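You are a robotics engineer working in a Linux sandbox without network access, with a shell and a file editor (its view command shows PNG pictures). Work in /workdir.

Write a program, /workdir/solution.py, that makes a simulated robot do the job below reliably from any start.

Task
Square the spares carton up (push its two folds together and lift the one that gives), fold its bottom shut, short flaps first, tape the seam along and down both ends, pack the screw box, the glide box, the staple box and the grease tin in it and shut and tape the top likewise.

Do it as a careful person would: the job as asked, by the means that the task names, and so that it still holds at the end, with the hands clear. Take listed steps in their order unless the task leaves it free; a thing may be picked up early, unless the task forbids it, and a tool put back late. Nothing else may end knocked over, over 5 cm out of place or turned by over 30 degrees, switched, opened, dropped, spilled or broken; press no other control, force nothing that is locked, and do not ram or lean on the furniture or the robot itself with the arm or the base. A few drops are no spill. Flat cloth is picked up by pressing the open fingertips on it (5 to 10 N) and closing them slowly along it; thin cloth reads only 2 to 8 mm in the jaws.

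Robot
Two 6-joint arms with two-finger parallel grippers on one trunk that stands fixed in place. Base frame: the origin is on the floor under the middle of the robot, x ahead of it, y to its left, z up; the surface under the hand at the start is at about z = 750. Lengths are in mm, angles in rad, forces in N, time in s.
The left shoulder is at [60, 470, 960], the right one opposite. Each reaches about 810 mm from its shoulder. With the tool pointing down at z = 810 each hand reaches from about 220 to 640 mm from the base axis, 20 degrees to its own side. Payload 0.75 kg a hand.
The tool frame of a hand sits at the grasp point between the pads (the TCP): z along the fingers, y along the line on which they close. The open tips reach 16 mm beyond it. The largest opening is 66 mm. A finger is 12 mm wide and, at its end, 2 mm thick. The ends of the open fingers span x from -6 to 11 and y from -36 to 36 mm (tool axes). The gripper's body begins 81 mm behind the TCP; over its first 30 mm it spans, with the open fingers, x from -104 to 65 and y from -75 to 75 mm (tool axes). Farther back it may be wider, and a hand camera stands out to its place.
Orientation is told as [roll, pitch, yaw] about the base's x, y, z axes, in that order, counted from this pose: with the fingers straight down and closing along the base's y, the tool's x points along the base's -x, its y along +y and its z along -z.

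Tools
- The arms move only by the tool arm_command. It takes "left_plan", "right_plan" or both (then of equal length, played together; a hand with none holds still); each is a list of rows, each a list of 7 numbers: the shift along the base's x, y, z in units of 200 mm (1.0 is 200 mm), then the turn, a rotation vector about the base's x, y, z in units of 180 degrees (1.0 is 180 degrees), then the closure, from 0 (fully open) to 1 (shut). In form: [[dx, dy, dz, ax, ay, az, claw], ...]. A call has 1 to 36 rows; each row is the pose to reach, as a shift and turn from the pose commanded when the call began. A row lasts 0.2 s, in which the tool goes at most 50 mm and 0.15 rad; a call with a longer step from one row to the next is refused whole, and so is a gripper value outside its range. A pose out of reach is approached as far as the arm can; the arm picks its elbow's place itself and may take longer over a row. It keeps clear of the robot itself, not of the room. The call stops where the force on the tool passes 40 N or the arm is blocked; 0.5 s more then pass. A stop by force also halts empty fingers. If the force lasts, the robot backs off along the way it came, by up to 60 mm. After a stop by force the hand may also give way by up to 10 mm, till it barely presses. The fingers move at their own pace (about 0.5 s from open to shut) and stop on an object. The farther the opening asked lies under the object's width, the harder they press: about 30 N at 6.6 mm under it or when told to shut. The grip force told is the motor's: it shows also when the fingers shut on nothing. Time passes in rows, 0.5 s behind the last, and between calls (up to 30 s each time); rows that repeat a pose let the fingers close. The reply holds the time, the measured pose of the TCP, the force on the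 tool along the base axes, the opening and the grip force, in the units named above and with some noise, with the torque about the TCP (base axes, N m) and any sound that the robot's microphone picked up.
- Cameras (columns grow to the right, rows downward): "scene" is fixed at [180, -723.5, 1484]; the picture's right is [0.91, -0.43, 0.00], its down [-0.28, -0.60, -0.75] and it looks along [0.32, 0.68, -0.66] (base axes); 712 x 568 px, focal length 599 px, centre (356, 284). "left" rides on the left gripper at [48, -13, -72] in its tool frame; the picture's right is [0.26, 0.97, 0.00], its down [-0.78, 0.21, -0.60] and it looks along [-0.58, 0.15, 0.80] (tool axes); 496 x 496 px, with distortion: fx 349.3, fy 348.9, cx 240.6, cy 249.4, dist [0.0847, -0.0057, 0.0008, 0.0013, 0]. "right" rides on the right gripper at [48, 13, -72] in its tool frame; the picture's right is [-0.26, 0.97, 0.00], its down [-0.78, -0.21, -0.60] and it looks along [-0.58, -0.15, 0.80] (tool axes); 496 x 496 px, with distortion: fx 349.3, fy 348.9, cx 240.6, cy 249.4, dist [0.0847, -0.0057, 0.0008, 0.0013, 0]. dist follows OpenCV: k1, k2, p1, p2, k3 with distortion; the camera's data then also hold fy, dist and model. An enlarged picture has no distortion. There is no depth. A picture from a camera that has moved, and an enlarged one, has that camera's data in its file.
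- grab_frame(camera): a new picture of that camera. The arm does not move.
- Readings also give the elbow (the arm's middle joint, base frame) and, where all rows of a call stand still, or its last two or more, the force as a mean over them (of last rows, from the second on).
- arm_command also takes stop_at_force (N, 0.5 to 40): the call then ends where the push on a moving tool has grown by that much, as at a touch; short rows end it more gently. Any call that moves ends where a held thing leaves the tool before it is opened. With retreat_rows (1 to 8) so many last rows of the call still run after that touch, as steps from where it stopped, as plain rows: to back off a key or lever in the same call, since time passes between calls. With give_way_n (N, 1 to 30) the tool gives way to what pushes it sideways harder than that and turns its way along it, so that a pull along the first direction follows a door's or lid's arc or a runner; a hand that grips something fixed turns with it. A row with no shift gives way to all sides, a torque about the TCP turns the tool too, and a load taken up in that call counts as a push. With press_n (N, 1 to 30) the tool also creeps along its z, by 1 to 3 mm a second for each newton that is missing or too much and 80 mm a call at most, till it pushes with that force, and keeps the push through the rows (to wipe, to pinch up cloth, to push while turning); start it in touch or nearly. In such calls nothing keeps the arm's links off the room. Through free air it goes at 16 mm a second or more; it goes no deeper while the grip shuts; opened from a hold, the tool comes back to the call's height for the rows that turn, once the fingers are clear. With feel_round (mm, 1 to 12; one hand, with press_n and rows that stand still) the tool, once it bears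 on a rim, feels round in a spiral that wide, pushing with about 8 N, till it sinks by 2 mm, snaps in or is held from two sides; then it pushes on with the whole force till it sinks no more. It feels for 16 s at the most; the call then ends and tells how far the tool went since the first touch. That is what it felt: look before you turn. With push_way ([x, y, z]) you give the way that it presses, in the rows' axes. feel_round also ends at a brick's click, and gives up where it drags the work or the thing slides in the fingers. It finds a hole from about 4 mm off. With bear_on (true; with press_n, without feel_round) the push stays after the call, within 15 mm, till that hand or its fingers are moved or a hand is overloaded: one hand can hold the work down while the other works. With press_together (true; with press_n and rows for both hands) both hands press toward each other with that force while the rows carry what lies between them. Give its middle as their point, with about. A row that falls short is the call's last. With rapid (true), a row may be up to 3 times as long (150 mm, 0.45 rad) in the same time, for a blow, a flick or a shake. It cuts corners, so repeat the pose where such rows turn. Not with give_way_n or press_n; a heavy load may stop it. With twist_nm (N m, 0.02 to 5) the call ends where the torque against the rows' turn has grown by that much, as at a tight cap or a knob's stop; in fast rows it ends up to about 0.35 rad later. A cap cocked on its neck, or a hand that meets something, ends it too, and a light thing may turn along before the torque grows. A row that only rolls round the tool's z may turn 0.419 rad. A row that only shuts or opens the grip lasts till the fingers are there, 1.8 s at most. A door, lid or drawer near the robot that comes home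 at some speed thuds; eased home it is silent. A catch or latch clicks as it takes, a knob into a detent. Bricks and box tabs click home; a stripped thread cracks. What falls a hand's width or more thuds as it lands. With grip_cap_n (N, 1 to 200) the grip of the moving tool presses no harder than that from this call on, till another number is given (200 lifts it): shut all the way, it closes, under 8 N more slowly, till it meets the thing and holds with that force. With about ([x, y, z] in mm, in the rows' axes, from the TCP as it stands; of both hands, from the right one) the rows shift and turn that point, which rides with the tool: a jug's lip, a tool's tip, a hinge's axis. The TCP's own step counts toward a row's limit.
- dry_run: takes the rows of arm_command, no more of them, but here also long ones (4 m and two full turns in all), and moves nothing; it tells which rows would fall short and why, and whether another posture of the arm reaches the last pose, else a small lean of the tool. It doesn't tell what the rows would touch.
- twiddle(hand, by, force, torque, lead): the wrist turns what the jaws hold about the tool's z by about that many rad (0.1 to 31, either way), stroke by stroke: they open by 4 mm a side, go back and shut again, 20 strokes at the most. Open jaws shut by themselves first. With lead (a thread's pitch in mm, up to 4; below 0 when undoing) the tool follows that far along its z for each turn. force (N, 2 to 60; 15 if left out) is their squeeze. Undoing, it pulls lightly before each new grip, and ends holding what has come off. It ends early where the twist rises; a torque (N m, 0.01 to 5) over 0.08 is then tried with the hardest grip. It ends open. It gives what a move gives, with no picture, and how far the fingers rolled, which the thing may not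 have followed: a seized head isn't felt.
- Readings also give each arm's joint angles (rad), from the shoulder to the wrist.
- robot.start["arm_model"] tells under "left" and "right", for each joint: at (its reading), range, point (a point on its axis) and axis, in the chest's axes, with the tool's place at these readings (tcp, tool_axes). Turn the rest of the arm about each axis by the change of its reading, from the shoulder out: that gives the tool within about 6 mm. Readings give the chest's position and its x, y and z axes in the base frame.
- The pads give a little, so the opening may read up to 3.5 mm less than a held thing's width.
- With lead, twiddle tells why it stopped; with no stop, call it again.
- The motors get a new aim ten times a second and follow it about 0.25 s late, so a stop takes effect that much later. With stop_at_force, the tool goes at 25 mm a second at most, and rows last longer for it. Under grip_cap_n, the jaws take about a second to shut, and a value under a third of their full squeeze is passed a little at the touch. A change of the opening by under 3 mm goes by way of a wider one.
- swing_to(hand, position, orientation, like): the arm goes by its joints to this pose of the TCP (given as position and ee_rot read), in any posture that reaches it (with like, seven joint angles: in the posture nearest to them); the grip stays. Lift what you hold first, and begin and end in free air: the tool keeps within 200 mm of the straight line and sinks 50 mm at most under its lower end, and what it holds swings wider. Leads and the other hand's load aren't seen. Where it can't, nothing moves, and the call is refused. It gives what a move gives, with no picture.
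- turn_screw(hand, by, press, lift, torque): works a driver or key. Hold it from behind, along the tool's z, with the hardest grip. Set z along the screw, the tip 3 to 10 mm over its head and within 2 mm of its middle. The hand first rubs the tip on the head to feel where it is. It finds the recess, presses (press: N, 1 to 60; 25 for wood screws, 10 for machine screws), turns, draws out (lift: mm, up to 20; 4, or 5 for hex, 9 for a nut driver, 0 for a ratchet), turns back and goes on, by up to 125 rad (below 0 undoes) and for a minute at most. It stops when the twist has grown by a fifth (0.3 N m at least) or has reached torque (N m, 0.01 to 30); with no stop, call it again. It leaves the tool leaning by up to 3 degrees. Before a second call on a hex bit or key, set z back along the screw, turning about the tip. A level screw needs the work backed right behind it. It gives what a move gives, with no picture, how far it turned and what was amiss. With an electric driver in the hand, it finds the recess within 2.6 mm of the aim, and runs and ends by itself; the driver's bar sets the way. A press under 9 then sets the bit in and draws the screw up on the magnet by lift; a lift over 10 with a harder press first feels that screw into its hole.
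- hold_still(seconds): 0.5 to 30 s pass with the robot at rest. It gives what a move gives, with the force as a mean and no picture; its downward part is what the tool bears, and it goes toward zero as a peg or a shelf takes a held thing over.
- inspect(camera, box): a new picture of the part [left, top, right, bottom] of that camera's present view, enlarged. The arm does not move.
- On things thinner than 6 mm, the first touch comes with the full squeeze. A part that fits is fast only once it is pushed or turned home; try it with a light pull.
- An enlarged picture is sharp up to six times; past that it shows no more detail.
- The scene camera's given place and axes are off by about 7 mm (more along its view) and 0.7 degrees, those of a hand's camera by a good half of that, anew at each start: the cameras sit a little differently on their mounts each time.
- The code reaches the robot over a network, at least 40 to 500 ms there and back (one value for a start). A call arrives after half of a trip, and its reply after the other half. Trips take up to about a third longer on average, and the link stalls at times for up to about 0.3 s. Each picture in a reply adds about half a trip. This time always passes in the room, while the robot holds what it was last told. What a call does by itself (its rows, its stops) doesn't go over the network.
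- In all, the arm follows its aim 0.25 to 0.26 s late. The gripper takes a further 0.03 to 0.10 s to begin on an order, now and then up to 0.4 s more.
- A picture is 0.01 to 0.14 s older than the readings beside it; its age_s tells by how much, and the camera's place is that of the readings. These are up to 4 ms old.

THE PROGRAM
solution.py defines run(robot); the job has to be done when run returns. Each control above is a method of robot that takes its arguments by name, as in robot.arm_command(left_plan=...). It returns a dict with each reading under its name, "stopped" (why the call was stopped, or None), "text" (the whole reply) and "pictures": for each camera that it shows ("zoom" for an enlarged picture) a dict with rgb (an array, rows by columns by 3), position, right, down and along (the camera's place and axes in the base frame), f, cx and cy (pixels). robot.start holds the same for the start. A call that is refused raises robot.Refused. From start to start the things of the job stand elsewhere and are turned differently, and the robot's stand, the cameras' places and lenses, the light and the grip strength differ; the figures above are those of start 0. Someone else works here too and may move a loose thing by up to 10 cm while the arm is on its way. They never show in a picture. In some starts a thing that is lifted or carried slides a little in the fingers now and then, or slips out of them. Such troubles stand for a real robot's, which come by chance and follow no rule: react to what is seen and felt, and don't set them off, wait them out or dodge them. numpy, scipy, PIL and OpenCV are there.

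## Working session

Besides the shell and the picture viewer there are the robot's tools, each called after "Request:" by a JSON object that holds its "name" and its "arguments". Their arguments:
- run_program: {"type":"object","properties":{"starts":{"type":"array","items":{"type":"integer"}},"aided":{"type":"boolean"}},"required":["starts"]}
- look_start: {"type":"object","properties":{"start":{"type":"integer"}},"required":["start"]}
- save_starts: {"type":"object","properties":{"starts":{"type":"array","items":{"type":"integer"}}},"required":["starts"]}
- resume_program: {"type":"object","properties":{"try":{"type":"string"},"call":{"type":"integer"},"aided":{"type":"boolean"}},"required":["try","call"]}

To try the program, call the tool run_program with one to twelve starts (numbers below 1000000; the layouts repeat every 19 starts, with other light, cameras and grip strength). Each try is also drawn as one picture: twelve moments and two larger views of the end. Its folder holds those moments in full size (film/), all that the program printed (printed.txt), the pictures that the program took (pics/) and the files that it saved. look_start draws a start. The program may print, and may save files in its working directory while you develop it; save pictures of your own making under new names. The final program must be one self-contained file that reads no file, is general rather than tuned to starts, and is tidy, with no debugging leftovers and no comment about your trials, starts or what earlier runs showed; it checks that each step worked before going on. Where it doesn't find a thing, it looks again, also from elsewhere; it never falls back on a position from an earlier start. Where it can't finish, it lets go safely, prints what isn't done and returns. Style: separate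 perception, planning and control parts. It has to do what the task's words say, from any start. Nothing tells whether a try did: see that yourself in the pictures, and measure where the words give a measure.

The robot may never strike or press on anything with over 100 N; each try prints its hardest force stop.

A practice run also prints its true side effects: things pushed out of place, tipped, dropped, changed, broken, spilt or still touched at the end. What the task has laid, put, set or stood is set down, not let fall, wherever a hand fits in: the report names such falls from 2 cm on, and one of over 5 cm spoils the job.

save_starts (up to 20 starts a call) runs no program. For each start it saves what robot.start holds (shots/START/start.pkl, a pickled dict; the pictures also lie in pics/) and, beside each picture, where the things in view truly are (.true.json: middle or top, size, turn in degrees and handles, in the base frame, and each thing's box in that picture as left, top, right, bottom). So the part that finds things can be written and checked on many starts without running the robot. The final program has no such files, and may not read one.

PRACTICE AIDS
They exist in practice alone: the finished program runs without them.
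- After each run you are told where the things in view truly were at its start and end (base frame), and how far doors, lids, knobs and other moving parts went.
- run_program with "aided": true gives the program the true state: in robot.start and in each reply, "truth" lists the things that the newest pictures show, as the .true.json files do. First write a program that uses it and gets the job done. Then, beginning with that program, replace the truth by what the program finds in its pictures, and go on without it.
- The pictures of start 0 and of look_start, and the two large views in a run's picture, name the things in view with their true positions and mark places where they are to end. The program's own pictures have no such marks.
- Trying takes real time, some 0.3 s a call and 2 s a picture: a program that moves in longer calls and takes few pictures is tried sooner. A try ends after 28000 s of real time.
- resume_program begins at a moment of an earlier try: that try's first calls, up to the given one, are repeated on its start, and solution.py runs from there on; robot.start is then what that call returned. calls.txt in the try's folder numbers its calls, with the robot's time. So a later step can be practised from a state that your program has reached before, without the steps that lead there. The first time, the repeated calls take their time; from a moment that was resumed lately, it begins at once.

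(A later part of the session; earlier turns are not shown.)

```bash
cd /workdir && cat src/i_moves.py src/j_job.py
```

```text
# ======================================================================================
# Control: the moves. Height is that of the free air, and box is the standing carton's pose.
# ======================================================================================

def meet_folds(arms, height, folds, higher):
    """Feels for the table beside the folds, and sets the fingertips at their hinges. Gives the commands in the carton's frame."""
    arms.travel(height, folds.left(folds.LEFT - 14, 60), folds.right(folds.RIGHT + 14, 60), claw={'left': 1, 'right': 0})
    arms.move(folds.left(folds.LEFT - 14, 20), folds.right(folds.RIGHT + 14, 20), step=20)
    arms.touch_down(18, left=folds.left(folds.LEFT - 14, 7.5), right=folds.right(folds.RIGHT + 14, 6.7))
    folds.floor = {'left': (arms.pose('left') @ folds.left_tip)[2] - TABLE - 1.5, 'right': (arms.pose('right') @ folds.RIGHT_TIP)[2] - TABLE - 0.7}
    arms.move(folds.left(folds.LEFT - 14, 12), folds.right(folds.RIGHT + 14, 20), step=10)
    if max(folds.floor.values()) > 4.5:
        raise Trouble('a finger has come down on something other than the table')
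    arms.track(folds.left(folds.LEFT - 7, 2.8), folds.right(folds.RIGHT + 7, 9 + higher), again=4, tol=0.9, gain=0.7, step=5)
    arms.move(arms.command('left') + 7 * folds.along, arms.command('right') - 7 * folds.along, step=3)
    return [folds.flat.inv() @ arms.command(side) for side in SIDES]


def lift_fold(arms, folds, left, right):
    """Pushes the folds together, slides the carton clear of what stands behind it, and lifts the right fold."""
    push = 15.0
    arms.together([folds.pinching(left, right, force) for force in np.linspace(0, 9, 5)], step=8, hold=1)
    arms.together([folds.pinching(left, right, 9, 0, folds.flat.toward(folds.goal, share) + rise * Z)
                   for share, rise in ((0.1, 2), (0.4, 3), (0.7, 3), (1, 2), (1, 0))], step=7)
    folds.flat = folds.goal
    arms.together([folds.pinching(left, right, force) for force in (11, 13, push)], step=8, hold=2)
    flat = folds.span(arms.pose('left'), arms.pose('right'))
    if flat[0] > folds.RIGHT - folds.LEFT - 12:
        arms.together([folds.pinching(left, right, push, rise) for rise in (3, 6, 9, 12, 16, 22, 30, 38, 46, 54, 62)], step=9, hold=1)
        change = folds.span(arms.pose('left'), arms.pose('right')) - flat
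        if change[2] > 52 and -8 < change[0] + WIDTH - math.sqrt(max(WIDTH ** 2 - (change[2] + 5) ** 2, 0)) < 4.5:
            return
        arms.together([folds.pinching(left, right, push, rise) for rise in (30, 8)], step=9)
    arms.together([folds.pinching(left, right, force) for force in (push / 2, 0)]
                  + [(folds.flat @ (left + vec(-15, 0, 5)), folds.flat @ (right + vec(15, 0, 5)))], step=9)
    raise Trouble('the fold has not given')


def meet_corners(arms, height, folds, angle):
    """Puts the fingers back on a carton that has stayed half open."""
    left, right = folds.left(folds.LEFT, 4), folds.corner(angle, 0, rise=-4)
    arms.travel(height, left - 14 * folds.along + 25 * Z, right + 20 * folds.along + 25 * Z, claw={'left': 1, 'right': 0})
    arms.track(left - 8 * folds.along, right + 10 * folds.along, again=2, step=10)


def overbend(arms, folds, first):
    """Takes the end walls from this angle far past square, since they spring back."""
    pushes = [(angle, np.interp(angle, (28, 70), (13, 4.5))) for angle in np.r_[np.arange(first, 77, 4), 78]]
    arms.together([(pushing('left', folds.left(folds.LEFT, 3, max(0, angle - 40) / 4), push * folds.along, folds.left_tip),
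                    folds.corner(angle, push)) for angle, push in pushes], step=10)
    arms.go('right', [folds.corner(78, 5, press) for press in (6, 11, 15)], step=4, hold=1)
    arms.go('left', [folds.left(folds.LEFT - 20, 40, 10), folds.left(folds.LEFT - 150, 230, 10)])
    arms.go('right', [folds.corner(angle, np.interp(angle, (90, 115), (5, 2)), np.interp(angle, (100, 125), (15, 6)))
                      for angle in range(81, 136, 3)], step=10, hold=2)
    arms.go('right', [folds.corner(angle, 0, 0, 141 - angle) for angle in range(135, 85, -9)], step=14)


def carry(arms, height, way):
    """Clasps the carton by its end walls and sets it down elsewhere, or rolled over by a quarter."""
    start, end, force = way.start, way.end, 12.0
    arms.travel(height, *(pose + 40 * Z for pose in way.hands(start, 40)), flipped=True, claw=dict.fromkeys(SIDES, 0))
    arms.together([way.hands(start, 18)])
    arms.track(*way.hands(start, 8), again=1, step=10)
    arms.together([way.pressing(start, f) for f in np.linspace(0, force, 6)], step=8, hold=1)
    if not way.holds(start, arms.pose('left'), arms.pose('right')):
        arms.together([way.hands(start, 0), way.hands(start, 40)], step=14)
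        raise Trouble('the carton is not between the hands')
    arms.together([way.pressing(pose, force) for pose in way.over()], step=24, twist=0.09)
    arms.together([way.pressing(pose, force) for pose in way.down()], step=12, hold=1)
    arms.together([way.pressing(end, f) for f in np.linspace(force, 0, 4)] + [way.hands(end, 25)], step=10)
    arms.together([[pose + 50 * Z for pose in way.hands(end, 45)]])


def slide(arms, height, box, goal):
    """Slides the standing carton by its end walls, once folded flaps keep it square."""
    def hands(pose, gap=0, force=0, rise=0):
        return [on_end_wall(pose, side, gap, force) + rise * Z for side in SIDES]

    arms.travel(height, *hands(box, 35, rise=40), claw=dict.fromkeys(SIDES, 0))
    arms.track(*zip(hands(box, 25), hands(box, 8)), again=1, step=14)
    arms.together([hands(box, 0, force) for force in (0, 3, 6, 9)], step=8)
    arms.together([hands(box.toward(goal, share), 0, 9) for share in np.linspace(0.2, 1, 5)], step=12, hold=1)
    arms.together([hands(goal, 0, force) for force in (6, 3, 0)] + [hands(goal, 25)], step=10)
    arms.move(*hands(goal, 40, rise=50))


def splay_long_flaps(arms, height, carton, angle):
    """Bends both long flaps outward, so that the hand fits between them."""
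    box, first = carton.pose, -16 - max(0, carton.flaps[2:].max())
    arms.travel(height, *(inside_long_flap(box, side, first) + 55 * Z for side in SIDES), claw=dict.fromkeys(SIDES, 1))
    arms.track(*([inside_long_flap(box, side, first) + rise * Z for rise in (35, 0)] for side in SIDES))
    arms.move(*([inside_long_flap(box, side, a, np.clip(a / 2, 0, 6)) for a in np.linspace(-8, angle, 7)] for side in SIDES), step=10, hold=1)
    arms.move(*([inside_long_flap(box, side, 20), inside_long_flap(box, side, 0) + 80 * Z] for side in SIDES), step=20)


def fold_short_flaps(arms, height, box, packed):
    """Pushes both short flaps in and pinches them toward their walls, so that they spring back to level.

    Over the stacks there is no room for that: there the left hand stays on its flap."""
    way = [(160, 170, 32), (135, 108, 30), (100, 106, 28), (70, 92, 24), (66, 60, 18), (66, 8, 15)]
    ways = {side: [on_short_flap(box, side, *point) for point in way] for side in SIDES}
    if packed:
        ways['left'] = [holding_short_flap(box, *point) for point in way[:-1] + [(62, 50, 18)]]
    arms.travel(height, *(ways[side][0] for side in SIDES), claw=dict.fromkeys(SIDES, 0))
    arms.track(*(ways[side][1:] for side in SIDES), step=14)
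    if packed:
        arms.go('left', pushing('left', holding_short_flap(box, 62, 46, 18) + arms.lead['left'][:3] * (1, 1, 0), -14 * Z, (3, 33, 16)), step=6)
    sides = SIDES[packed:]
    arms.move(**{side: on_short_flap(box, side, 102, 0, 14, 0) for side in sides}, step=8)
    for closure in (0.68, 0.68, 0):
        with contextlib.suppress(Slip):  # a flap that slides on a pad is taken for a thing that was held
            arms.move(claw=dict.fromkeys(sides, closure))
    arms.move(**{side: [on_short_flap(box, side, *point) for point in ((72, 25, 15), (72, 75, 24), (85, 150, 34))] for side in sides}, step=25)


def fold_long_flaps(arms, height, carton, holding):
    """Bends both at once, so that the pushes cancel, and lets them spring back.

    Where the left hand is holding its short flap, the near long flap goes ahead and takes that one over."""
    box, first = carton.pose, carton.flaps[2:].min() - 14
    across, leads = box.R[:, 1], dict.fromkeys(SIDES, 0.0)

    def bend(sides, angles):
        for angle in angles:
            force = np.interp(angle - first, (10, 22, 40), (0, 5, 6.5))
            arms.move(**{side: on_long_flap(box + leads[side] * across, side, angle, force) for side in sides}, step=12)
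            for side in sides:
                leads[side] += 0.7 * cos(angle) * (on_long_flap(box, side, angle) @ FINGERTIP - arms.pose(side) @ FINGERTIP) @ across

    def begin(*sides):
        outside = {side: on_long_flap(box, side, first) - END[side] * 18 * across for side in sides}
        arms.travel(height, **{side: outside[side] + 50 * Z for side in sides}, claw=dict.fromkeys(sides, 1))
        arms.track(**outside, again=1)
        bend(sides, np.arange(60, first, -7)[::-1])

    if holding:
        begin('right')
        arms.go('left', [holding_short_flap(box, 66, 70, 18), holding_short_flap(box, 85, 160, 32)], step=20)
        begin('left')
    else:
        begin(*SIDES)
    bend(SIDES, (67, 74, 81, 88))
    arms.move(*(on_long_flap(box, side, 35) + 45 * Z for side in SIDES), step=20, hold=1)


def check_grip(arms, side, width):
    if not width - 5.5 < arms.opening(side) < width + 3:
        raise Slip(f'the {side} hand does not hold it')


def take_gun(arms, gun):
    """From above it, grips the handle lightly and lifts it about the nose, till the handle's end bears on the hand."""
    grip = gun @ gun_grip(8)
    arms.track(right=[grip + 15 * Z, grip], step=12, again=1)
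    arms.grip('right', 1, hold=5, grip_cap_n=12)
    check_grip(arms, 'right', 23)
    arms.load['right'] = GUN_HOLD.inv() @ GUN_POINTS
    held, nose = arms.command('right'), gun @ vec(0, 0, -29)
    way = [Pose(held.turned(gun.R[:, 1], angle, nose).p, held.R) for angle in (15, 30, 45)]
    arms.go('right', way + [way[-1] + 50 * Z], step=15, hold=3)
    arms.grip('right', 1, hold=3, grip_cap_n=200)
    check_grip(arms, 'right', 23)


def put_gun(arms, height, gun, hold):
    """Sets the nose down where it lay, and lowers the handle about it."""
    grip, nose = gun @ gun_grip(8), gun @ vec(0, 0, -29)
    slant = math.degrees(math.atan2(hold.R[0, 2], -hold.R[2, 2]))
    way = [Pose(grip.toward(gun @ hold, share).turned(gun.R[:, 1], share * (slant - 8), nose).p, grip.R) for share in np.linspace(1, 0, 6)]
    arms.travel(height, right=way[0] + 100 * Z)
    arms.track(right=[way[0] + 60 * Z, way[0] + 12 * Z], step=20)
    arms.go('right', way[0], step=6)
    arms.grip('right', 1, hold=2, grip_cap_n=12)
    arms.go('right', way[1:], step=12, hold=1)
    arms.grip('right', 0.3, hold=2, grip_cap_n=200)
    arms.load['right'] = NOTHING
    arms.go('right', arms.command('right') + 100 * Z, claw={'right': 0})


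def hold_down(arms, pose, force):
    """From above, the left fingertips come down on the long flaps and bear on them."""
    arms.track(left=[pose + 60 * Z, pose + 25 * Z], step=14, free=Z)
    arms.go('left', [pushing('left', pose, -f * Z, FINGERTIP) for f in (force / 3, force)], step=12, hold=1)


def roll_along(arms, strip, *ways):
    for way in ways:
        arms.go('right', strip.hands(way), step=12)
        strip.steer(way[-1], arms.pose('right'))


def lay_strip(arms, height, strip):
    """The left hand holds the carton down while the roller pushes on an end wall: first ahead of the gun, and then beside it."""
    ahead = finger(strip.box, 'left', (25, 0, strip.TOP), 44)
    arms.travel(height, left=ahead + 85 * Z, claw={'left': 0})
    hold_down(arms, ahead, 16)
    roll_along(arms, strip, strip.NEAR[:2], strip.NEAR[1:], strip.UP[:2], strip.UP[1:], strip.OVER, strip.FIRST_HALF[:2], strip.FIRST_HALF[1:])
    beside = finger(strip.box, 'left', (62, 35, strip.TOP), 56, swing=-63)
    arms.go('left', arms.pose('left') + 40 * Z, step=15)
    arms.travel(beside.p[2] + 20, left=beside + strip.box.R @ vec(0, 50, 60), claw={'left': 0.4})
    roll_along(arms, strip, strip.SECOND_HALF[:2], strip.SECOND_HALF[1:])
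    hold_down(arms, beside, 14)
    roll_along(arms, strip, strip.ROUND[:-1], strip.ROUND[-2:], strip.DOWN[:2], strip.DOWN[1:], strip.CUT[:2], strip.CUT[1:], strip.AWAY)


def take_item(arms, side, item, hold):
    """From above it."""
    hand = item.pose @ hold
    arms.track(**{side: hand + 24 * Z}, again=1, tol=1.5, step=20)
    arms.track(**{side: hand}, step=12)
    arms.grip(side, 1, hold=2)
    check_grip(arms, side, item.size[1])
    arms.go(side, hand + 70 * Z, step=20)
    check_grip(arms, side, item.size[1])
    arms.load[side] = hold.inv() @ block(item.size)


def set_down(arms, side, hand, *approach):
    """Lets go once the load is borne. Tells how far above its place that was."""
    arms.track(**{side: [*approach, hand + 14 * Z]}, step=20, free=Z)
    try:
        arms.touch_down(12, **{side: hand + arms.lead[side][:3] + 9 * Z})
    except Trouble:
        if arms.pose(side).p[2] > hand.p[2] + 8:
            raise
    return arms.pose(side).p[2] - hand.p[2]


def release(arms, side, *away):
    arms.grip(side, 0, hold=1)
    arms.load[side] = NOTHING
    arms.go(side, away, step=25)


# ======================================================================================
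# The job
# ======================================================================================

class Job:
    """Each step is tried until a fresh look shows it done."""

    TRIES = 6

    def __init__(self, robot):
        self.arms = Arms(robot)
        self.eyes, self.troubles = Eyes(self.arms), (Trouble, robot.Refused, np.linalg.LinAlgError)
        self.carton = self.bench = self.gun = self.gun_home = self.held = None
        self.hoped, self.items, self.packed, self.hold, self.cover, self.strips = [], {}, [], GUN_HOLD, 0, 0

    def steps(self):
        """For each step: its name, what it takes, and what shows that it is done."""
        placed = (self.place, lambda: self.bench.is_work_place(self.carton.pose))
        folded = (self.in_place(self.fold), lambda: self.carton.flaps[2:].min() > 33)
        taped = (self.in_place(self.tape), lambda: self.cover > (0.9 if self.strips < 2 else 0.5))
        put_back = ('put the tape gun back', self.put_gun_back, self.gun_is_back)
        return [('find the things', self.take_stock, lambda: self.gun and len(self.items) == len(ITEMS)),
                ('square the carton up', self.square_up, lambda: 74 < self.carton.corner < 104),
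                ('stand it bottom up', self.roll, lambda: not self.carton.lying),
                ('place it for folding', *placed),
                ('fold the bottom shut', *folded),
                ('tape the bottom', *taped),
                put_back,
                ('lay it on its side', self.roll, lambda: self.carton.lying),
                ('stand it upright', self.roll, lambda: not self.carton.lying),
                ('place it for packing', *placed),
                ('open its flaps wide', self.in_place(self.splay), lambda: self.carton.flaps[2:].max() < -11),
                *((f'pack the {name}', self.in_place(functools.partial(self.pack, name)), lambda name=name: name in self.packed) for name in STACKS),
                ('fold the top shut', *folded),
                ('tape the top', *taped),
                put_back]

    def in_place(self, work):
        """This work, unless the carton has first to be brought back to where the hands can do it."""
        return lambda count: (work if self.bench.is_work_place(self.carton.pose, 1.6) else self.place)(count)

    def run(self):
        steps = self.steps()
        while steps and self.attempt(*steps[0]):
            steps.pop(0)
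        self.let_go()
        print('Not done: ' + ', '.join(step[0] for step in steps) if steps else 'The carton is packed, shut and taped.')

    def attempt(self, name, work, is_done):
        fresh = True
        for count in itertools.count():
            try:
                if not fresh:
                    self.see_carton()
                done = is_done()
                if done or count >= self.TRIES:
                    return done
                work(count)
                self.see_carton()
                fresh = True
            except self.troubles as trouble:
                print(f'Trouble on try {count + 1} to {name}: {trouble}')
                self.let_go()
                fresh = self.carton is None
                if count >= self.TRIES:
                    return False

    @property
    def height(self):
        """Where the free air begins."""
        return max([STAND_TOP + 60] + [carton.top + 25 for carton in [self.carton, *self.hoped] if carton])

    def obstacles(self, but=None):
        return [*self.bench.behind, self.gun, *(item for name, item in self.items.items() if name != but and name not in self.packed)]

    def let_go(self):
        """Sets down what is held, and draws the hands back."""
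        arms = self.arms
        for count in range(4):
            try:
                empty = [side for side in SIDES if not len(arms.load[side]) or arms.opening(side) < 12]
                arms.load.update(dict.fromkeys(empty, NOTHING))
                backs = [arms.pose(side) @ Pose(-25 * (side in empty) * Z) + vec(-15 * count, 0, 0) for side in SIDES]
                arms.move(*([within_reach(side, back + rise * Z, 590) for rise in (8, 30)] for side, back in zip(SIDES, backs)),
                          claw=dict.fromkeys(empty, 0), step=15, grip_cap_n=200)
                for side in set(SIDES) - set(empty):
                    if self.held:
                        self.leave_on_stand(side, *self.held)
                    else:
                        put_gun(arms, self.height, self.gun_home, self.hold)
                return arms.park(self.height, *SIDES)
            except self.troubles as trouble:
                print(f'Trouble in letting go: {trouble}')

    def see_carton(self):
        self.carton = self.eyes.find([*self.hoped, self.carton], self.height, 430, 52, left=0, right=50)
        self.hoped = []
        self.cover = min(tape_cover(self.carton, self.eyes.pictures)) if self.carton.flaps.min() > 80 else 0

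    def seek(self, shape):
        """Yields the thing wherever a look about the table shows it."""
        for side in SIDES:
            self.arms.park(self.height, OTHER[side])
            yield from self.eyes.look_about([shape], self.height, side, self.bench.places(side), []).values()

    def locate(self, see_at, guesses, shape):
        """Looks at one guess after the other, and at last all over the table."""
        for guess in itertools.chain(guesses, self.seek(shape)):
            with contextlib.suppress(Unseen):
                return see_at(guess)
        raise Unseen(f'the {shape.name} was not found')

    def see_item(self, name):
        return self.locate(self.see_item_at, [self.items[name], in_carton(name, self.carton.pose), on_stand(name, 'right')], on_table(name))

    def see_item_at(self, guess):
        """Looks with the hand that is to take it, while the other one keeps out of its way."""
        side, inside = hand_for(guess, self.carton.pose), is_inside(guess, self.carton.pose)
        self.arms.park(self.height, OTHER[side])
        self.items[guess.name] = self.eyes.find([guess] + inside * [guess.lowered_to(CARTON_FLOOR)], self.height, 270, 68, **{side: 0})
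        return self.items[guess.name]

    def take_stock(self, count):
        """Calibrates the arms, and finds the carton, the items and the gun."""
        arms, eyes = self.arms, self.eyes
        for side in SIDES:
            arms.swing(side, SURVEY[0])
        pictures = eyes.survey(self.height - 20, 0.06 * count * (-1) ** count)
        flat = discover(Carton(0, 0, -90, True, False, 2), pictures)
        if not flat or arms.calibration.doubt > 4:
            raise Trouble('the flat carton was not found')
        for _ in range(2):
            arms.calibration.anchor(flat, pictures)
            flat = refine(flat.opened(2), pictures)
        self.carton, self.bench = flat, Bench(flat.opened(90).pose)
        for side, shapes in (('left', [on_table(name) for name in ITEMS]), ('right', [Gun(0, 0, TABLE, 0, 0)])):
            found = eyes.look_about(shapes, self.height, side, self.bench.places(side), [] if count % 2 else pictures)
            self.gun = found.pop(Gun.name, self.gun)
            self.items.update(found)

    def square_up(self, count):
        folds, corner = Folds(self.carton, self.bench.free_x, self.obstacles()), self.carton.corner
        self.hoped = [self.carton.opened(angle) for angle in (85, 65, 45, 20)]
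        if corner < 12:
            hands = meet_folds(self.arms, STAND_TOP + 40, folds, (0, -1.2, 1.2)[count % 3])
            self.hoped = [self.carton.opened(90).moved(folds.goal).opened(angle) for angle in (85, 65, 45, 20, 2)]
            lift_fold(self.arms, folds, *hands)
        else:
            meet_corners(self.arms, self.height, folds, corner)
        overbend(self.arms, folds, 30 if corner < 12 else min(corner, 74))

    def roll(self, _):
        rolled = self.carton.rolled()
        way = Carrying(self.carton, self.bench.resting_places(rolled.pose.p[2]), self.obstacles(), self.bench.rolling)
        height, self.hoped = self.height, [rolled.moved(way.goal), self.carton.moved(way.goal)]
        carry(self.arms, height, way)

    def place(self, _):
        goal = self.bench.work_place(self.carton.pose.p[2])
        self.hoped = [self.carton.moved(goal)]
        if self.carton.lower_shut or self.carton.flaps[:2].min() > 70:
            slide(self.arms, self.height, self.carton.pose, goal)
        else:
            carry(self.arms, self.height, Carrying(self.carton, [goal], self.obstacles()))

    def splay(self, count):
        self.hoped = [self.carton.with_flaps(0, 0, -19, -19)]
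        splay_long_flaps(self.arms, self.height, self.carton, 40 + 4 * count)

    def fold(self, _):
        """The long flaps follow only once the short ones are seen to be in."""
        packed, long = bool(self.packed), self.carton.flaps[2:]
        shorts_first, self.strips, self.gun_home = long.max() < 15, 0, None
        if shorts_first:
            height, self.hoped = self.height, [self.carton.with_flaps(90, 90, *long)]
            fold_short_flaps(self.arms, height, self.carton.pose, packed)
            self.carton = self.eyes.find(self.hoped, height, 430, 52, **({'right': 30} if packed else {'left': 0, 'right': 30}))
            if min(short_flap_angle(self.carton, side, self.eyes.pictures) for side in SIDES[packed:]) < 74:
                raise Trouble('a short flap has not stayed in')
        self.hoped = [self.carton.with_flaps(70 if packed else 88, 88, 47, 47)]
        fold_long_flaps(self.arms, self.height, self.carton, packed and shorts_first)

    def see_gun(self):
        self.gun = self.locate(lambda guess: self.eyes.find([guess], self.height, 360, 66, right=0), [self.gun], self.gun)
        return gun_to_take(self.gun.frame, self.arms.calibration)

    def fetch_gun(self):
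        self.arms.travel(self.height, right=self.see_gun() @ gun_grip(8) + 55 * Z, hold=1)
        frame = gun_to_take(self.eyes.confirm(self.gun, 'right').frame, self.arms.calibration)
        self.held, self.hold, self.gun_home = None, GUN_HOLD, self.gun_home or frame
        take_gun(self.arms, frame)

    def gun_is_back(self):
        middles = [frame @ Pose(GUN_POINTS.mean(0)) for frame in (self.see_gun(), self.gun_home)]
        return np.all(np.less(middles[0].gap(middles[1]), (30, 0.25)))

    def put_gun_back(self, _):
        self.fetch_gun()
        put_gun(self.arms, self.height, self.gun_home, self.hold)

    def tape(self, _):
        arms, eyes = self.arms, self.eyes
        self.fetch_gun()
        strip = Strip(self.carton.pose, self.hold)
        arms.travel(self.height, right=strip.hand(*strip.ABOVE), hold=1)
        strip.hold = self.hold = eyes.hold_on_gun(self.height)
        self.carton = eyes.find([self.carton], self.height, 400, 52, left=0)
        if self.carton.pose.gap(strip.box)[0] > 8:
            raise Trouble('the carton has been moved')
        arms.travel(self.height, right=strip.hand(*strip.NEAR[0]))
        self.hoped = [self.carton.with_flaps(90, 90, 90, 90)]
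        lay_strip(arms, self.height, strip)
        self.strips += 1
        arms.move(arms.pose('left') + 100 * Z, arms.pose('right') + 130 * Z)
        arms.move(arms.command('left') + vec(-30, 130, 70), strip.hand(*strip.ABOVE), claw={'left': 0})
        put_gun(arms, self.height, self.gun_home, self.hold)

    def take(self, side, item, hold):
        self.arms.park(self.height, OTHER[side])
        self.arms.travel(self.height, **{side: item.pose @ hold + 45 * Z}, hold=1)
        item = self.eyes.confirm(item, side)
        self.held = item.name, hold
        take_item(self.arms, side, item, hold)

    def leave_on_stand(self, side, name, hold):
        hand = on_stand(name, side).pose @ hold
        self.arms.travel(self.height, **{side: hand + 50 * Z})
        self.items[name] = on_stand(name, 'right')
        set_down(self.arms, side, hand, hand + 30 * Z)
        release(self.arms, side, hand + 60 * Z, hand + vec(100, -250 * END[side], 160))

    def pack(self, name, count):
        """The left hand brings the item to the stand between the arms, and the right one from there into the carton."""
        box = self.carton.pose
        item, goal, slack = self.see_item(name), in_carton(name, box), 1 + count / 4
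        if hand_for(item, box) == 'left':
            self.take('left', *pick(item, self.obstacles(but=name)))
            self.leave_on_stand('left', *self.held)
            item = self.see_item(name)
        if hand_for(item, box) == 'right' and not is_at(item, goal, slack):
            self.stow(item.turned_toward(box.yaw if is_inside(item, box) else -90), goal)
        if is_at(self.items[name], goal, slack):
            self.packed.append(name)

    def stow(self, item, goal):
        arms, (slant, room, straight) = self.arms, STACKS[item.name][2:]
        hold = item_grip(item, slant)
        self.take('right', item, hold)
        hand = goal.pose @ hold
        beside = hand + room * goal.pose.R[:, 0]
        above = lifted(beside, self.height, arms.load['right'])
        arms.travel(self.height, right=above)
        self.items[item.name] = goal
        if set_down(arms, 'right', hand, above.toward(beside, 0.4), beside + (straight + 21) * Z, hand + straight * Z) > 14:
            raise Trouble(f'the {item.name} has caught on something')
        release(arms, 'right', hand + 30 * Z, above)
        self.items[item.name] = self.eyes.confirm(goal, 'right')


def run(robot):
    Job(robot).run()
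```

```bash
cd /workdir && cat src/g_arms.py src/h_eyes.py && cat src/f_plan.py
```

```text
# ======================================================================================
# Control: the arms
# ======================================================================================

class Arms:
    """Moves the hands in true coordinates: undoes the zero errors and the joints' lag, and makes the rows."""

    LAG = 6.3e-5  # rad by which a rising joint trails its command, for each mm of lever on it

    def __init__(self, robot):
        self.robot, self.last = robot, robot.start
        self.calibration = Calibration(robot.start)
        self.sent, self.aim, self.rising, self.lead, self.flipped = {}, {}, {}, {}, {}
        self.claw, self.load, self.astray = dict.fromkeys(SIDES, 0.0), dict.fromkeys(SIDES, NOTHING), set()
        for side in SIDES:
            self._rest(side)

    def _rest(self, side):
        """Takes the readings for the command, which is then known only roughly."""
        self.astray.add(side)
        self.sent[side], self.aim[side] = read_pose(self.last, side), joint_angles(self.last, side)
        self.rising[side], self.lead[side], self.flipped[side] = np.zeros(2), np.zeros(6), self.aim[side][4] < 0

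    def _take_reply(self, reply):
        self.last = reply
        why = reply['stopped'] or next((key for key in reply if 'out of reach' in key), None)
        if why:
            for side in SIDES:
                self._rest(side)
            raise (Slip if 'left the tool' in str(why) else Trouble)(why)

    def pose(self, side):
        return self.calibration.hand(side, joint_angles(self.last, side))

    def command(self, side):
        return self.calibration.hand(side, self.aim[side])

    def opening(self, side):
        return self.last[side + '_opening']

    def look(self, side):
        data = self.robot.grab_frame(camera=side)['pictures'][side]
        joints = posture(side, camera_pose(data) @ self.calibration.mount[side].inv(), self.flipped[side])
        return self.calibration.place(Picture(data, side, joints, self.opening(side)))

    def swing(self, side, joints):
        """Goes to these readings of the joints, and so gives the command a known value."""
        goal = forward(side, joints)
        angles = Rotation.from_matrix(goal.R @ TOOL_DOWN).as_euler('xyz')
        self._take_reply(self.robot.swing_to(hand=side, position=goal.p.tolist(), orientation=angles.tolist(),
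                                             like=np.insert(joints, 2, 0).tolist()))
        self._rest(side)
        self.sent[side], self.aim[side] = goal, np.array(joints, float)
        self.astray.remove(side)

    def _lead_rising_joints(self, side, pose):
        """The command that takes the hand on to this pose."""
        q = self.calibration.readings(side, pose, self.flipped[side])
        self.rising[side] = np.clip(self.rising[side] - (q - self.aim[side])[1:3] / 0.004, 0, 1)
        self.aim[side] = q
        lever = (pose.p - 110 * pose.R[:, 2] - SHOULDER[side])[:2] @ vec(math.cos(q[0]), END[side] * math.sin(q[0]))
        levers = vec(lever, lever - 59.5 * math.cos(q[1]) - 300 * math.sin(q[1]))
        return forward(side, np.clip(q - np.r_[0, self.LAG * levers * self.rising[side], 0, 0, 0], *JOINT_RANGE.T))

    @staticmethod
    def _divide(ways, step, twist):
        """Cuts ways of equal length, each with its start, into even steps."""
        steps = {side: [] for side in ways}
        for i in range(len(next(iter(ways.values()))) - 1):
            gaps = [way[i].gap(way[i + 1]) for way in ways.values()]
            n = max(1, math.ceil(max(max(d / step, a / twist) for d, a in gaps)))
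            for side, way in ways.items():
                steps[side] += [way[i].toward(way[i + 1], (k + 1) / n) for k in range(n)]
        return steps

    def _row(self, side, pose):
        base = self.sent[side]
        return np.round(np.r_[(pose.p - base.p) / 200, rotvec(pose.R @ base.R.T) / math.pi, self.claw[side]], 8).tolist()

    @staticmethod
    def _ways(left, right):
        return {side: [way] if isinstance(way, Pose) else list(way) for side, way in zip(SIDES, (left, right)) if way is not None}

    def move(self, left=None, right=None, step=36.0, twist=0.125, claw=None, hold=0, **options):
        """Both hands pass their way points together, and then stand still for so many rows."""
        ways = self._ways(left, right)
        self.lead.update({side: np.zeros(6) for side in ways})
        self.claw.update(claw or {})
        for side in claw or {}:
            ways.setdefault(side, [self.command(side)])
        count = max(len(way) for way in ways.values())
        rows = self._divide({s: [self.command(s)] + way + way[-1:] * (count - len(way)) for s, way in ways.items()}, step, twist)
        rows = self._divide({s: [self.sent[s]] + [self._lead_rising_joints(s, pose) for pose in r] for s, r in rows.items()}, 49, 0.148)
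        rows = {s: r + r[-1:] * hold for s, r in rows.items()}
        while next(iter(rows.values())):
            n = min(next((k for k, pose in enumerate(r[:36]) if self.sent[s].gap(pose)[1] > 2.9), 36) for s, r in rows.items())
            self._take_reply(self.robot.arm_command(**{s + '_plan': [self._row(s, pose) for pose in r[:n]] for s, r in rows.items()}, **options))
            self.sent.update({s: r[:n][-1] for s, r in rows.items()})
            rows = {s: r[n:] for s, r in rows.items()}

    def together(self, pairs, **options):
        self.move(*zip(*pairs), **options)

    def go(self, side, way, **options):
        self.move(**{side: way}, **options)

    def grip(self, side, closure, **options):
        self.move(claw={side: closure}, **options)

    def travel(self, height, left=None, right=None, flipped=False, **options):
        """Goes to the goals over all that is below this height. Wrists flip with the arms drawn back."""
        goals = {side: goal for side, goal in zip(SIDES, (left, right)) if goal}
        flipping = [side for side in goals if self.flipped[side] != flipped]
        if flipping:
            pitch = 0.4 if flipped else -0.4
            self.travel(height, **{side: forward(side, (*PARKED, 0, pitch, 0)) for side in flipping}, flipped=not flipped)
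            for side in flipping:
                self.swing(side, (*PARKED, 0, -pitch, 0))
        for side in sorted(self.astray & set(goals)):
            self.go(side, within_reach(side, lifted(self.command(side), height + 15, self.load[side]), 580))
            self.swing(side, self.aim[side])
        self.move(**{side: way_over(side, self.command(side), goal, flipped, height, self.load[side]) for side, goal in goals.items()}, **options)

    def track(self, left=None, right=None, gain=0.9, again=0, tol=2.0, free=0 * Z, **options):
        """Passes the way points one by one, each led by what the readings have lagged so far, but for the free direction."""
        ways = self._ways(left, right)
        count, leads = len(next(iter(ways.values()))), {side: self.lead[side] for side in ways}
        for i in range(count + again):
            aims, worst = {side: way[min(i, count - 1)] for side, way in ways.items()}, 0
            self.move(**{side: Pose(q.p + leads[side][:3], spin(leads[side][3:]) @ q.R) for side, q in aims.items()}, **options)
            for side, goal in aims.items():
                now = self.pose(side)
                miss = goal.p - now.p - free * ((goal.p - now.p) @ free)
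                lead = leads[side] + gain * np.r_[miss, 0.7 * rotvec(goal.R @ now.R.T)]
                self.lead[side] = leads[side] = np.clip(lead, *np.outer((-1, 1), [30] * 3 + [0.1] * 3))
                worst = max(worst, np.linalg.norm(miss))
            if i >= count - 1 and worst < tol:
                break

    def touch_down(self, depth, **starts):
        """Lowers the hands from these commands till each is held up."""
        for down in range(0, depth + 1, 3):
            self.move(**{side: pose - down * Z for side, pose in starts.items()}, step=4, hold=1)
            starts = {side: pose for side, pose in starts.items() if self.pose(side).p[2] - self.command(side).p[2] < 2.5}
            if not starts:
                return
        raise Trouble('no ground was felt')

    def park(self, height, *sides):
        for side in sides:
            self.travel(height, **{side: forward(side, (*PARKED, 0, 0.5, 0))})


# ======================================================================================
# Control: looking
# ======================================================================================

class Eyes:
    """Takes the hands to where their cameras see a thing, and finds it. Height is that of the free air."""

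    ANGLES = [(0, 1.0), (-22, 1.1), (10, 1.2)]  # how far round the thing each new look is, and how much farther off

    def __init__(self, arms):
        self.arms, self.pictures = arms, []

    def survey(self, height, shift=0.0):
        """Pictures of the table from many postures, to which the calibration is then fitted."""
        self.pictures = []
        for joints in SURVEY:
            self.arms.travel(height, *(forward(side, np.add(joints, shift)) for side in SIDES), claw=dict.fromkeys(SIDES, 0), hold=1)
            self.pictures += [self.arms.look(side) for side in SIDES]
        self.arms.calibration.fit(self.pictures)
        return self.pictures

    def views(self, height, target, distance, dip, **arounds):
        goals = {side: viewpoint(side, self.arms.calibration.camera[side], target, distance, dip, around) for side, around in arounds.items()}
        self.arms.travel(height, **{side: lifted(goal, height, NOTHING) for side, goal in goals.items()}, claw=dict.fromkeys(goals, 0), hold=1)
        return [self.arms.look(side) for side in goals]

    def find(self, guesses, height, distance, dip, least=1, **arounds):
        """Looks from so many places at least, and from more where the thing isn't surely seen."""
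        self.pictures, found = [], None
        for count, (more, farther) in enumerate(self.ANGLES, 1):
            target = (found or guesses[0]).pose.p
            self.pictures += self.views(height, target, distance * farther, dip, **{side: a + more for side, a in arounds.items()})
            found = recognise(guesses, self.pictures)
            if found and count >= least and (count > 1 or found.match > found.marks[1]):
                return found
        raise Unseen(f'the {guesses[0].name} was not found')

    def look_about(self, shapes, height, side, places, earlier):
        """Looks at one place after the other, and adds to the earlier pictures, till several show all these things."""
        found, self.pictures = {}, list(earlier)
        for place in places:
            self.pictures += self.views(height, place, 400, 62, **{side: 0})
            found = {shape.name: discover(shape, self.pictures) for shape in shapes}
            if len(self.pictures) > 1 and all(found.values()):
                break
        return {name: shape for name, shape in found.items() if shape}

    def confirm(self, shape, side):
        """The thing as this hand sees it from where it is, provided that it is still in its place."""
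        self.pictures = [self.arms.look(side)]
        seen = refine(shape, self.pictures)
        if seen.match < 0.8 * shape.marks[0] or shape.pose.gap(seen.pose)[0] > 14:
            raise Unseen(f'the {shape.name} is not where it was seen')
        return seen

    def hold_on_gun(self, height):
        """How the right hand holds the gun, as the left camera sees it."""
        guess = HeldGun(self.arms.pose('right'), GUN_HOLD)
        self.pictures = []
        for around in (-25, 20):
            self.pictures += self.views(height, guess.frame @ vec(-130, 45, 0), 340, 25, left=around)
        gun = refine(guess, self.pictures, (24, 16, 10, 6, 4, 3, 3))
        if gun.match < gun.marks[0]:
            raise Trouble('the tape gun does not sit in the hand as it should')
        return gun.hold


# ======================================================================================
# Planning: hand poses for each step
# ======================================================================================

class Folds:
    """The two fingertips at the folds of the flat carton, whose frame lies under the middle of its front wall.

    The shut left hand leans away from its fold. The open right hand pushes with its far finger, and has the
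    near one over the carton. Goal is where the carton is slid to before it is opened."""

    LEFT, RIGHT = -110.0, 260.0
    RIGHT_TIP = vec(3, -33, 16)

    def __init__(self, carton, free_x, things):
        self.flat = level(*carton.opened(90).pose.p[:2], TABLE, carton.pose.yaw)
        self.goal = level(free_x, self.flat.p[1], TABLE, -90)
        self.floor = {'left': 0.0, 'right': 0.0}

        def cost(choice):
            self.lean, self.swing, self.line = choice
            poses = [frame @ self.flat.inv() @ self.left(self.LEFT - 8, 2) for frame in (self.flat, self.goal)]
            return (sum(200 * max(0, 0.1 - leeway('left', pose)) + max(0, 12 - clearance(pose, things)) for pose in poses)
                    + 0.2 * self.lean + 0.1 * self.swing - 0.03 * self.line)

        choices = [(lean, swing, line) for lean in (20, 24, 28, 32) for swing in (0, 12, 25) for line in (0, -15, -30)]
        self.lean, self.swing, self.line = min(choices, key=cost)

    @property
    def along(self):
        return self.flat.R[:, 0]

    @property
    def across(self):
        return self.flat.R[:, 1]

    @property
    def left_tip(self):
        return vec(9 if self.swing else 3, -2, 16)

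    def left(self, a, z, more_lean=0):
        R = turn(Z, self.swing) @ turn(self.across, -self.lean - more_lean) @ aim(-Z, -self.along)
        return tool_with(self.left_tip, self.flat @ (a, self.line, z + self.floor['left']), R)

    def right(self, a, z, lean=22):
        R = turn(self.across, lean) @ aim(-Z, -self.along)
        return tool_with(self.RIGHT_TIP, self.flat @ (a, self.line, z + self.floor['right']), R)

    def corner(self, angle, push, press=0.0, rise=0.0):
        """The right fingertip in the upper right corner when the end walls stand at this angle, pushing left and down."""
        share = np.clip((angle - 40) / 38, 0, 1)
        pose = self.right(LENGTH / 2 + WIDTH * cos(angle), CARD + WIDTH * sin(angle) - 1.5 * share + rise, 22 - 16 * share)
        return pushing('right', pose, -push * self.along - press * Z, self.RIGHT_TIP)

    def pinching(self, left, right, force, rise=0.0, frame=None):
        """The commands by which hands that touch the folds in these poses of the carton's frame push, and lift the right fold."""
        frame, shorter = frame or self.flat, WIDTH - math.sqrt(WIDTH ** 2 - rise ** 2)
        return (pushing('left', frame @ left, frame.R @ vec(force, 0, -force / 10), self.left_tip),
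                pushing('right', frame @ (right + vec(-shorter, 0, rise)), -force * frame.R[:, 0], self.RIGHT_TIP))

    def span(self, left, right):
        """The line from the left fingertip to the right one, in the carton's axes."""
        return (right @ self.RIGHT_TIP - left @ self.left_tip) @ self.flat.R


class Clasp:
    """An open hand with its fingertips on its end wall of the carton, the wrist flipped.

    The hand stands out from the wall toward the slant: 0 is up, and below 0 toward the robot."""

    EDGE, LEAN = vec(-3, 0, 16), 32

    def __init__(self, side, slant, spot):
        self.side, self.outward, self.spot = side, vec(0, sin(slant), cos(slant)), vec(0, *spot)

    def hand(self, carton, gap=0):
        inward = -END[self.side] * X
        R = aim(inward * cos(self.LEAN) - self.outward * sin(self.LEAN), np.cross(self.outward, inward))
        return carton @ tool_with(self.EDGE, self.spot - (LENGTH / 2 + CARD + gap) * inward, R)

    def pressing(self, carton, force):
        return pushing(self.side, self.hand(carton), -END[self.side] * force * carton.R[:, 0], self.EDGE)

    def hardship(self, carton, things):
        """Grows where the hand comes near the table, the stand, these things or the ends of its reach."""
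        return sum(300 * max(0, 0.2 - leeway(self.side, pose, True)) + max(0, 18 - clearance(pose, [STAND, *things]))
                   + max(0, TABLE + 18 - (pose @ HAND_POINTS)[:, 2].min()) for pose in (self.hand(carton), self.hand(carton, 25)))


class Bench:
    """The free strip of the table, known from where the flat carton lay. Behind it stand low things, and then tall ones."""

    def __init__(self, flat):
        self.flat, depth = flat, max(flat.p[0] + 103, 465)
        self.free_x, self.work_x = depth - 146, np.clip(depth - 149, 320, 382)
        self.rolling = level(max(self.work_x, 328), -128, TABLE + 176, -91)
        self.behind = [SimpleNamespace(pose=level(depth + more + 200, 0, TABLE, 0), size=vec(400, 2000, 2 * height))
                       for more, height in ((0, 75), (125, 350))]

    def places(self, side):
        """Where to look for things on this side."""
        return [self.flat @ vec(END[side] * off + 15, 0, -53) for off in (330, 420, 250, 130)]

    def work_place(self, z):
        """The seam points at the left shoulder: so the right arm can take the tape gun over both ends."""
        return level(self.work_x, -150, z, -50)

    def resting_places(self, z):
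        """Where a roll may end."""
        return [level(self.work_x, y, z, -88) for y in (-140, -170, -200)]

    def is_work_place(self, box, slack=1.0):
        """Its room for the gun counts too: that sticks out beyond the right end, toward the tall things."""
        place = self.work_place(box.p[2])
        room_lost = max(0, (box @ (300 * X) - place @ (300 * X))[0])
        return np.all(np.abs([*(box.p - place.p)[:2], box.yaw - place.yaw, room_lost]) < slack * vec(14, 20, 6, 20))


class Carrying:
    """The way of the clasped carton to the best of some goals. With a place to roll at, its near side comes to the top."""

    def __init__(self, carton, goals, things, rolling=None):
        self.start, self.rolling = carton.pose, rolling
        spots = [(-15, 30), (-23, 30)] if carton.lying else [(-25 if rolling else 0, 10)]
        slants = (-55, -45, -65, -35, -75) if rolling else (-35, -45, -25, -10, 5, 20, 35)
        costs = {}
        for (i, goal), (k, spot) in itertools.product(enumerate(goals), enumerate(spots)):
            picks = [min((2 * j + sum(Clasp(side, slant, spot).hardship(pose, things) for pose in (self.start, self.rolled(goal, 1))), slant)
                         for j, slant in enumerate(slants)) for side in SIDES]
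            costs[goal, spot, picks[0][1], picks[1][1]] = 2 * i + 5 * k + picks[0][0] + picks[1][0]
        self.goal, spot, *slants = min(costs, key=costs.get)
        self.clasps = [Clasp(side, slant, spot) for side, slant in zip(SIDES, slants)]
        self.end = self.rolled(self.goal, 1)

    def hands(self, carton, gap):
        return [clasp.hand(carton, gap) for clasp in self.clasps]

    def pressing(self, carton, force):
        return [clasp.pressing(carton, force) for clasp in self.clasps]

    @staticmethod
    def holds(carton, left, right):
        """Whether the fingertips are as far apart as the end walls."""
        return abs((right @ Clasp.EDGE - left @ Clasp.EDGE) @ carton.R[:, 0] - LENGTH - 2 * CARD) < 16

    def rolled(self, pose, share):
        return Pose(pose.p, pose.R @ turn(X, -90 * share)) if self.rolling else pose

    def over(self):
        height = self.rolling.p[2] if self.rolling else self.start.p[2] + 15
        first, last = (pose + (height - pose.p[2]) * Z for pose in (self.start, self.end))
        rolls = [self.rolled(self.rolling, share) for share in np.linspace(0, 1, 7)] if self.rolling else []
        corners = [self.start, first, *rolls, last]
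        return [a.toward(b, share) for a, b in zip(corners, corners[1:])
                for share in np.linspace(0, 1, 2 + int(a.gap(b)[1] / 0.1 + a.gap(b)[0] / 60))[1:]]

    def down(self):
        return [self.over()[-1].toward(self.end, share) for share in (0.3, 0.6, 0.85, 1)]


def finger(box, side, at, lean, roll=0, tip=0, swing=0, tilt=0):
    """A fingertip over the standing carton, the hand leaning back over its own end.

    The place is given toward the hand's own end, toward its own long flap (left: far, right: near) and up from the
    walls' middle. Unrolled, the jaws close across the seam; tip picks the finger of open jaws."""
    end = END[side]
    inward = -end * turn(Z, swing) @ box.R[:, 0]
    R = aim(inward * sin(lean) - Z * cos(lean), np.cross(Z, inward)) @ turn(Z, roll) @ turn(Y, -tilt)
    return tool_with((3, tip, 16), box @ (end * at[0], -end * at[1], at[2]), R)


def on_short_flap(box, side, a, z, lean, tip=33):
    """Jaws that close along the seam, with the inner fingertip, or the middle of both, at this place."""
    return finger(box, side, (a, -16, z), lean, 90, tip, 0, 12)


def on_end_wall(box, side, gap, force):
    """The open hand high on its end wall, at this gap from it or pushing with this force."""
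    pose = finger(box, side, (LENGTH / 2 + CARD + 5 + gap, 0, 22), 31)
    return pushing(side, pose, -END[side] * force * box.R[:, 0], FINGERTIP)


def holding_short_flap(box, a, z, lean):
    """The left hand on its short flap, out of the near long flap's way."""
    return finger(box, 'left', (a, 15, z), lean, 90, 33)


def on_long_flap(box, side, angle, force=0.0):
    """The shut hand where it bends its long flap to this angle; it is swung outward, so that only its tip touches."""
    pose = finger(box, side, (-3, 77 - 57 * sin(angle), 50 + 57 * cos(angle)), 48, swing=-28)
    return pushing(side, pose, force * (box.R @ vec(0, END[side] * cos(angle), -sin(angle))), FINGERTIP)


def gun_grip(slant):
    """The right hand on the gun's handle, in the gun's frame; the fingers slant toward the nose."""
    return Pose((-200, 33, -4), turn(Y, -slant) @ turn(Z, 180) @ TOOL_DOWN)


GUN_HOLD = gun_grip(46.5) + vec(0, -0.5, -9)  # once the gun has sagged against the hand
GUN_POINTS = block((310, 125, 58), (-141.5, 50.5, 0))


def gun_to_take(gun, calibration):
    """The gun's frame, turned about the grip as far as it takes to keep the wrist off its stop."""
    def cost(frame):
        roll = calibration.readings('right', frame @ gun_grip(8), False)[5]
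        return frame.gap(gun)[1] + 10 * max(0, abs(roll) - 2.98)

    return min((gun.turned(Z, angle, gun @ gun_grip(8).p) for angle in range(-14, 15)), key=cost)


class Strip:
    """The way of the gun's roller: up the right end wall, along the seam and down the left end wall.

    A way point holds the roller's place along the seam and over the top, the gun's lean toward the right end,
    and the roller's push along the seam and upward. At each corner the roller eases off and clears the edge."""

    TOP, WALL = 48 + CARD, LENGTH / 2 + CARD + 12
    PLAY = {1: vec(-3.5, -1, 9), -1: vec(12, -6.5, -9)}  # degrees by which the gun turns between the pads, either way

    ABOVE = (20, 110, 0)
    NEAR = [(WALL + 42, 0, 23, 0, 0), (WALL + 25, -30, 23, 0, 0), (WALL + 10, -43, 23, 0, 0)]
    UP = [(WALL, -45, 23, 0, 0), (WALL, -45, 23, -6.5, 0), (WALL, -20, 23, -6.5, 1), (WALL, 2, 23, -4, 1)]
    OVER = [UP[-1], (WALL, 28, 18, -1, 1), (108, 28, 2, -0.5, 0), (90, 18, -4, -0.5, 0)]
    FIRST_HALF = [OVER[-1], (78, 12, -9, -0.5, -9), (24, 12, -9, -0.5, -9)]
    SECOND_HALF = [FIRST_HALF[-1], (-88, 12, -9, -0.5, -9), (-100, 12, -9, -0.5, -6)]
    ROUND = [SECOND_HALF[-1], (-116, 20, -12, 0, 0), (-WALL - 14, 16, -50, 0, 0), (-WALL - 10, -12, -54, 0, 0), (-WALL, -18, -54, 6.5, 0)]
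    DOWN = [ROUND[-1], (-WALL, -36, -54, 6.5, 0), (-WALL, -64, -54, 6.5, 0)]
    CUT = [DOWN[-1], (-WALL, -64, -42, 6, 0), (-WALL, -54, -32, 5, 0)]
    AWAY = [CUT[-1], (-WALL - 30, -50, -30, 0, 0)]

    def __init__(self, box, hold):
        self.box, self.hold, self.lead = box, hold, np.zeros(3)

    def gun(self, a, z, lean):
        """Aimed beyond the seam by as much as the loaded gun hangs toward the hand."""
        nose, back = vec(-sin(lean), 0, -cos(lean)), vec(cos(lean), 0, -sin(lean))
        beyond = np.interp(a, (-self.WALL, -100, 100, self.WALL), (12, 7, 7, 0))
        return self.box @ Pose((a, beyond, self.TOP + z), np.column_stack([nose, back, np.cross(nose, back)]))

    def bearing(self, a, z, lean, push=0.0, lift=0.0):
        """Where the hand is while the roller pushes. The gun is canted so that its handle stays against the hand."""
        gun, force = self.gun(a, z, lean), self.box.R @ vec(push, 0, lift)
        gun = gun.turned(gun.R[:, 1], 1.5, gun.p)
        grip = gun @ self.hold.p
        torque = np.cross(gun.p - grip, force + 2.0 * Z) @ gun.R[:, 2] / 1000
        play = self.PLAY[1 if torque < 0 else -1]
        return gun.turned(gun.R @ play, -np.linalg.norm(play) * math.tanh(abs(torque) / 0.8), grip) @ self.hold

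    def hand(self, a, z, lean, push=0.0, lift=0.0):
        pose = self.bearing(a, z, lean, push, lift) + self.box.R @ self.lead
        return pushing('right', pose, self.box.R @ vec(push, 0, lift), self.hold.inv().p)

    def steer(self, point, hand):
        """Leads the hand by what it has lagged at this way point, but for the way in which the roller presses."""
        roller = self.hold.inv().p
        lag = (self.bearing(*point) @ roller - hand @ roller) @ self.box.R
        self.lead = np.clip(self.lead + 0.7 * lag * (abs(point[3]) < 3, 1, abs(point[4]) < 3), -25, 25)

    def hands(self, way):
        way = np.array(way, float)
        return [self.hand(*point) for a, b in zip(way, way[1:])
                for point in np.linspace(a, b, 2 + int(np.linalg.norm((b - a) * (1, 1, 2.5, 4, 2)) / 8))[1:]]


def inside_long_flap(box, side, angle, force=0.0):
    """The shut hand where it bends its long flap outward by this angle."""
    pose = finger(box, side, (-END[side] * 30 - 13, 72 + 60 * sin(angle), 48 + 60 * cos(angle)), 40)
    return pushing(side, pose, force * (box.R @ vec(0, -END[side] * cos(angle), -sin(angle))), FINGERTIP)


def item_grip(item, slant=0):
    """The hand on the item's top, in the item's frame: the jaws close across it, the hand leans back along it."""
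    return Pose((0, 0, item.size[2] / 2 - 1), turn(Y, slant) @ turn(Z, 180) @ TOOL_DOWN)


def pick(item, things):
    """The item, turned to suit the left arm, and that hand's hold on it."""
    costs = {}
    for yaw in range(0, 360, 15 if item.round else 180):
        for slant in (0, 12, -12, 24, -24):
            turned, hold = item.moved(item.pose @ level(0, 0, 0, yaw)), item_grip(item, slant)
            hands = [turned.pose @ hold, turned.pose @ hold + 60 * Z, on_stand(item.name, 'left').pose @ hold]
            costs[turned, hold] = (0.3 * abs(slant) + 3 * abs(posture('left', hands[0])[5])
                                   + sum(200 * max(0, 0.25 - leeway('left', hand)) for hand in hands)
                                   + max(0, 15 - clearance(hands[0], things)) + 3 * max(0, 8 - clearance(hands[0], things, FINGER_POINTS)))
    return min(costs, key=costs.get)


def on_table(name):
    """The item somewhere on the table, or in the tray."""
    return Item(name, 0, 0, TABLE + 3.5)


def on_stand(name, side):
    """The item on the stand between the arms, where the left hand leaves it for the right one; turned as this hand takes it."""
    return Item(name, 125, 0, STAND_TOP, -90 * END[side])


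# The items make two stacks, which leave the right end free for its short flap to be bent in.
# For each: its place along the seam, the height of what it rests on, the hand's slant,
# how far to the right of its place it is brought in, and how far it goes straight down at last.
STACKS = {'screw box': (12, 6, 3, 0, 14), 'glide box': (-70, 7.5, 15, 6, 40),
          'staple box': (-64, 62.5, 15, 8, 14), 'grease tin': (5, 41, 3, 14, 14)}
CARTON_FLOOR = TABLE + 6


def in_carton(name, box):
    along, floor = STACKS[name][:2]
    return Item(name, *(box @ vec(along, 0, 0))[:2], TABLE + floor, box.yaw)


def is_inside(item, box):
    return bool(np.all(np.abs(box.inv() @ item.pose.p)[:2] < vec(LENGTH, WIDTH) / 2))


def is_at(item, goal, slack):
    miss = goal.pose.inv() @ item.turned_toward(goal.pose.yaw).pose
    return np.all(np.abs([*miss.p, miss.yaw]) < slack * vec(7, 12, 7, 10))


def hand_for(item, box):
    """The left hand fetches from its side of the table, and the right one from everywhere else."""
    return 'left' if item.state[2] < TABLE + 30 and item.state[1] > -120 and not is_inside(item, box) else 'right'
```

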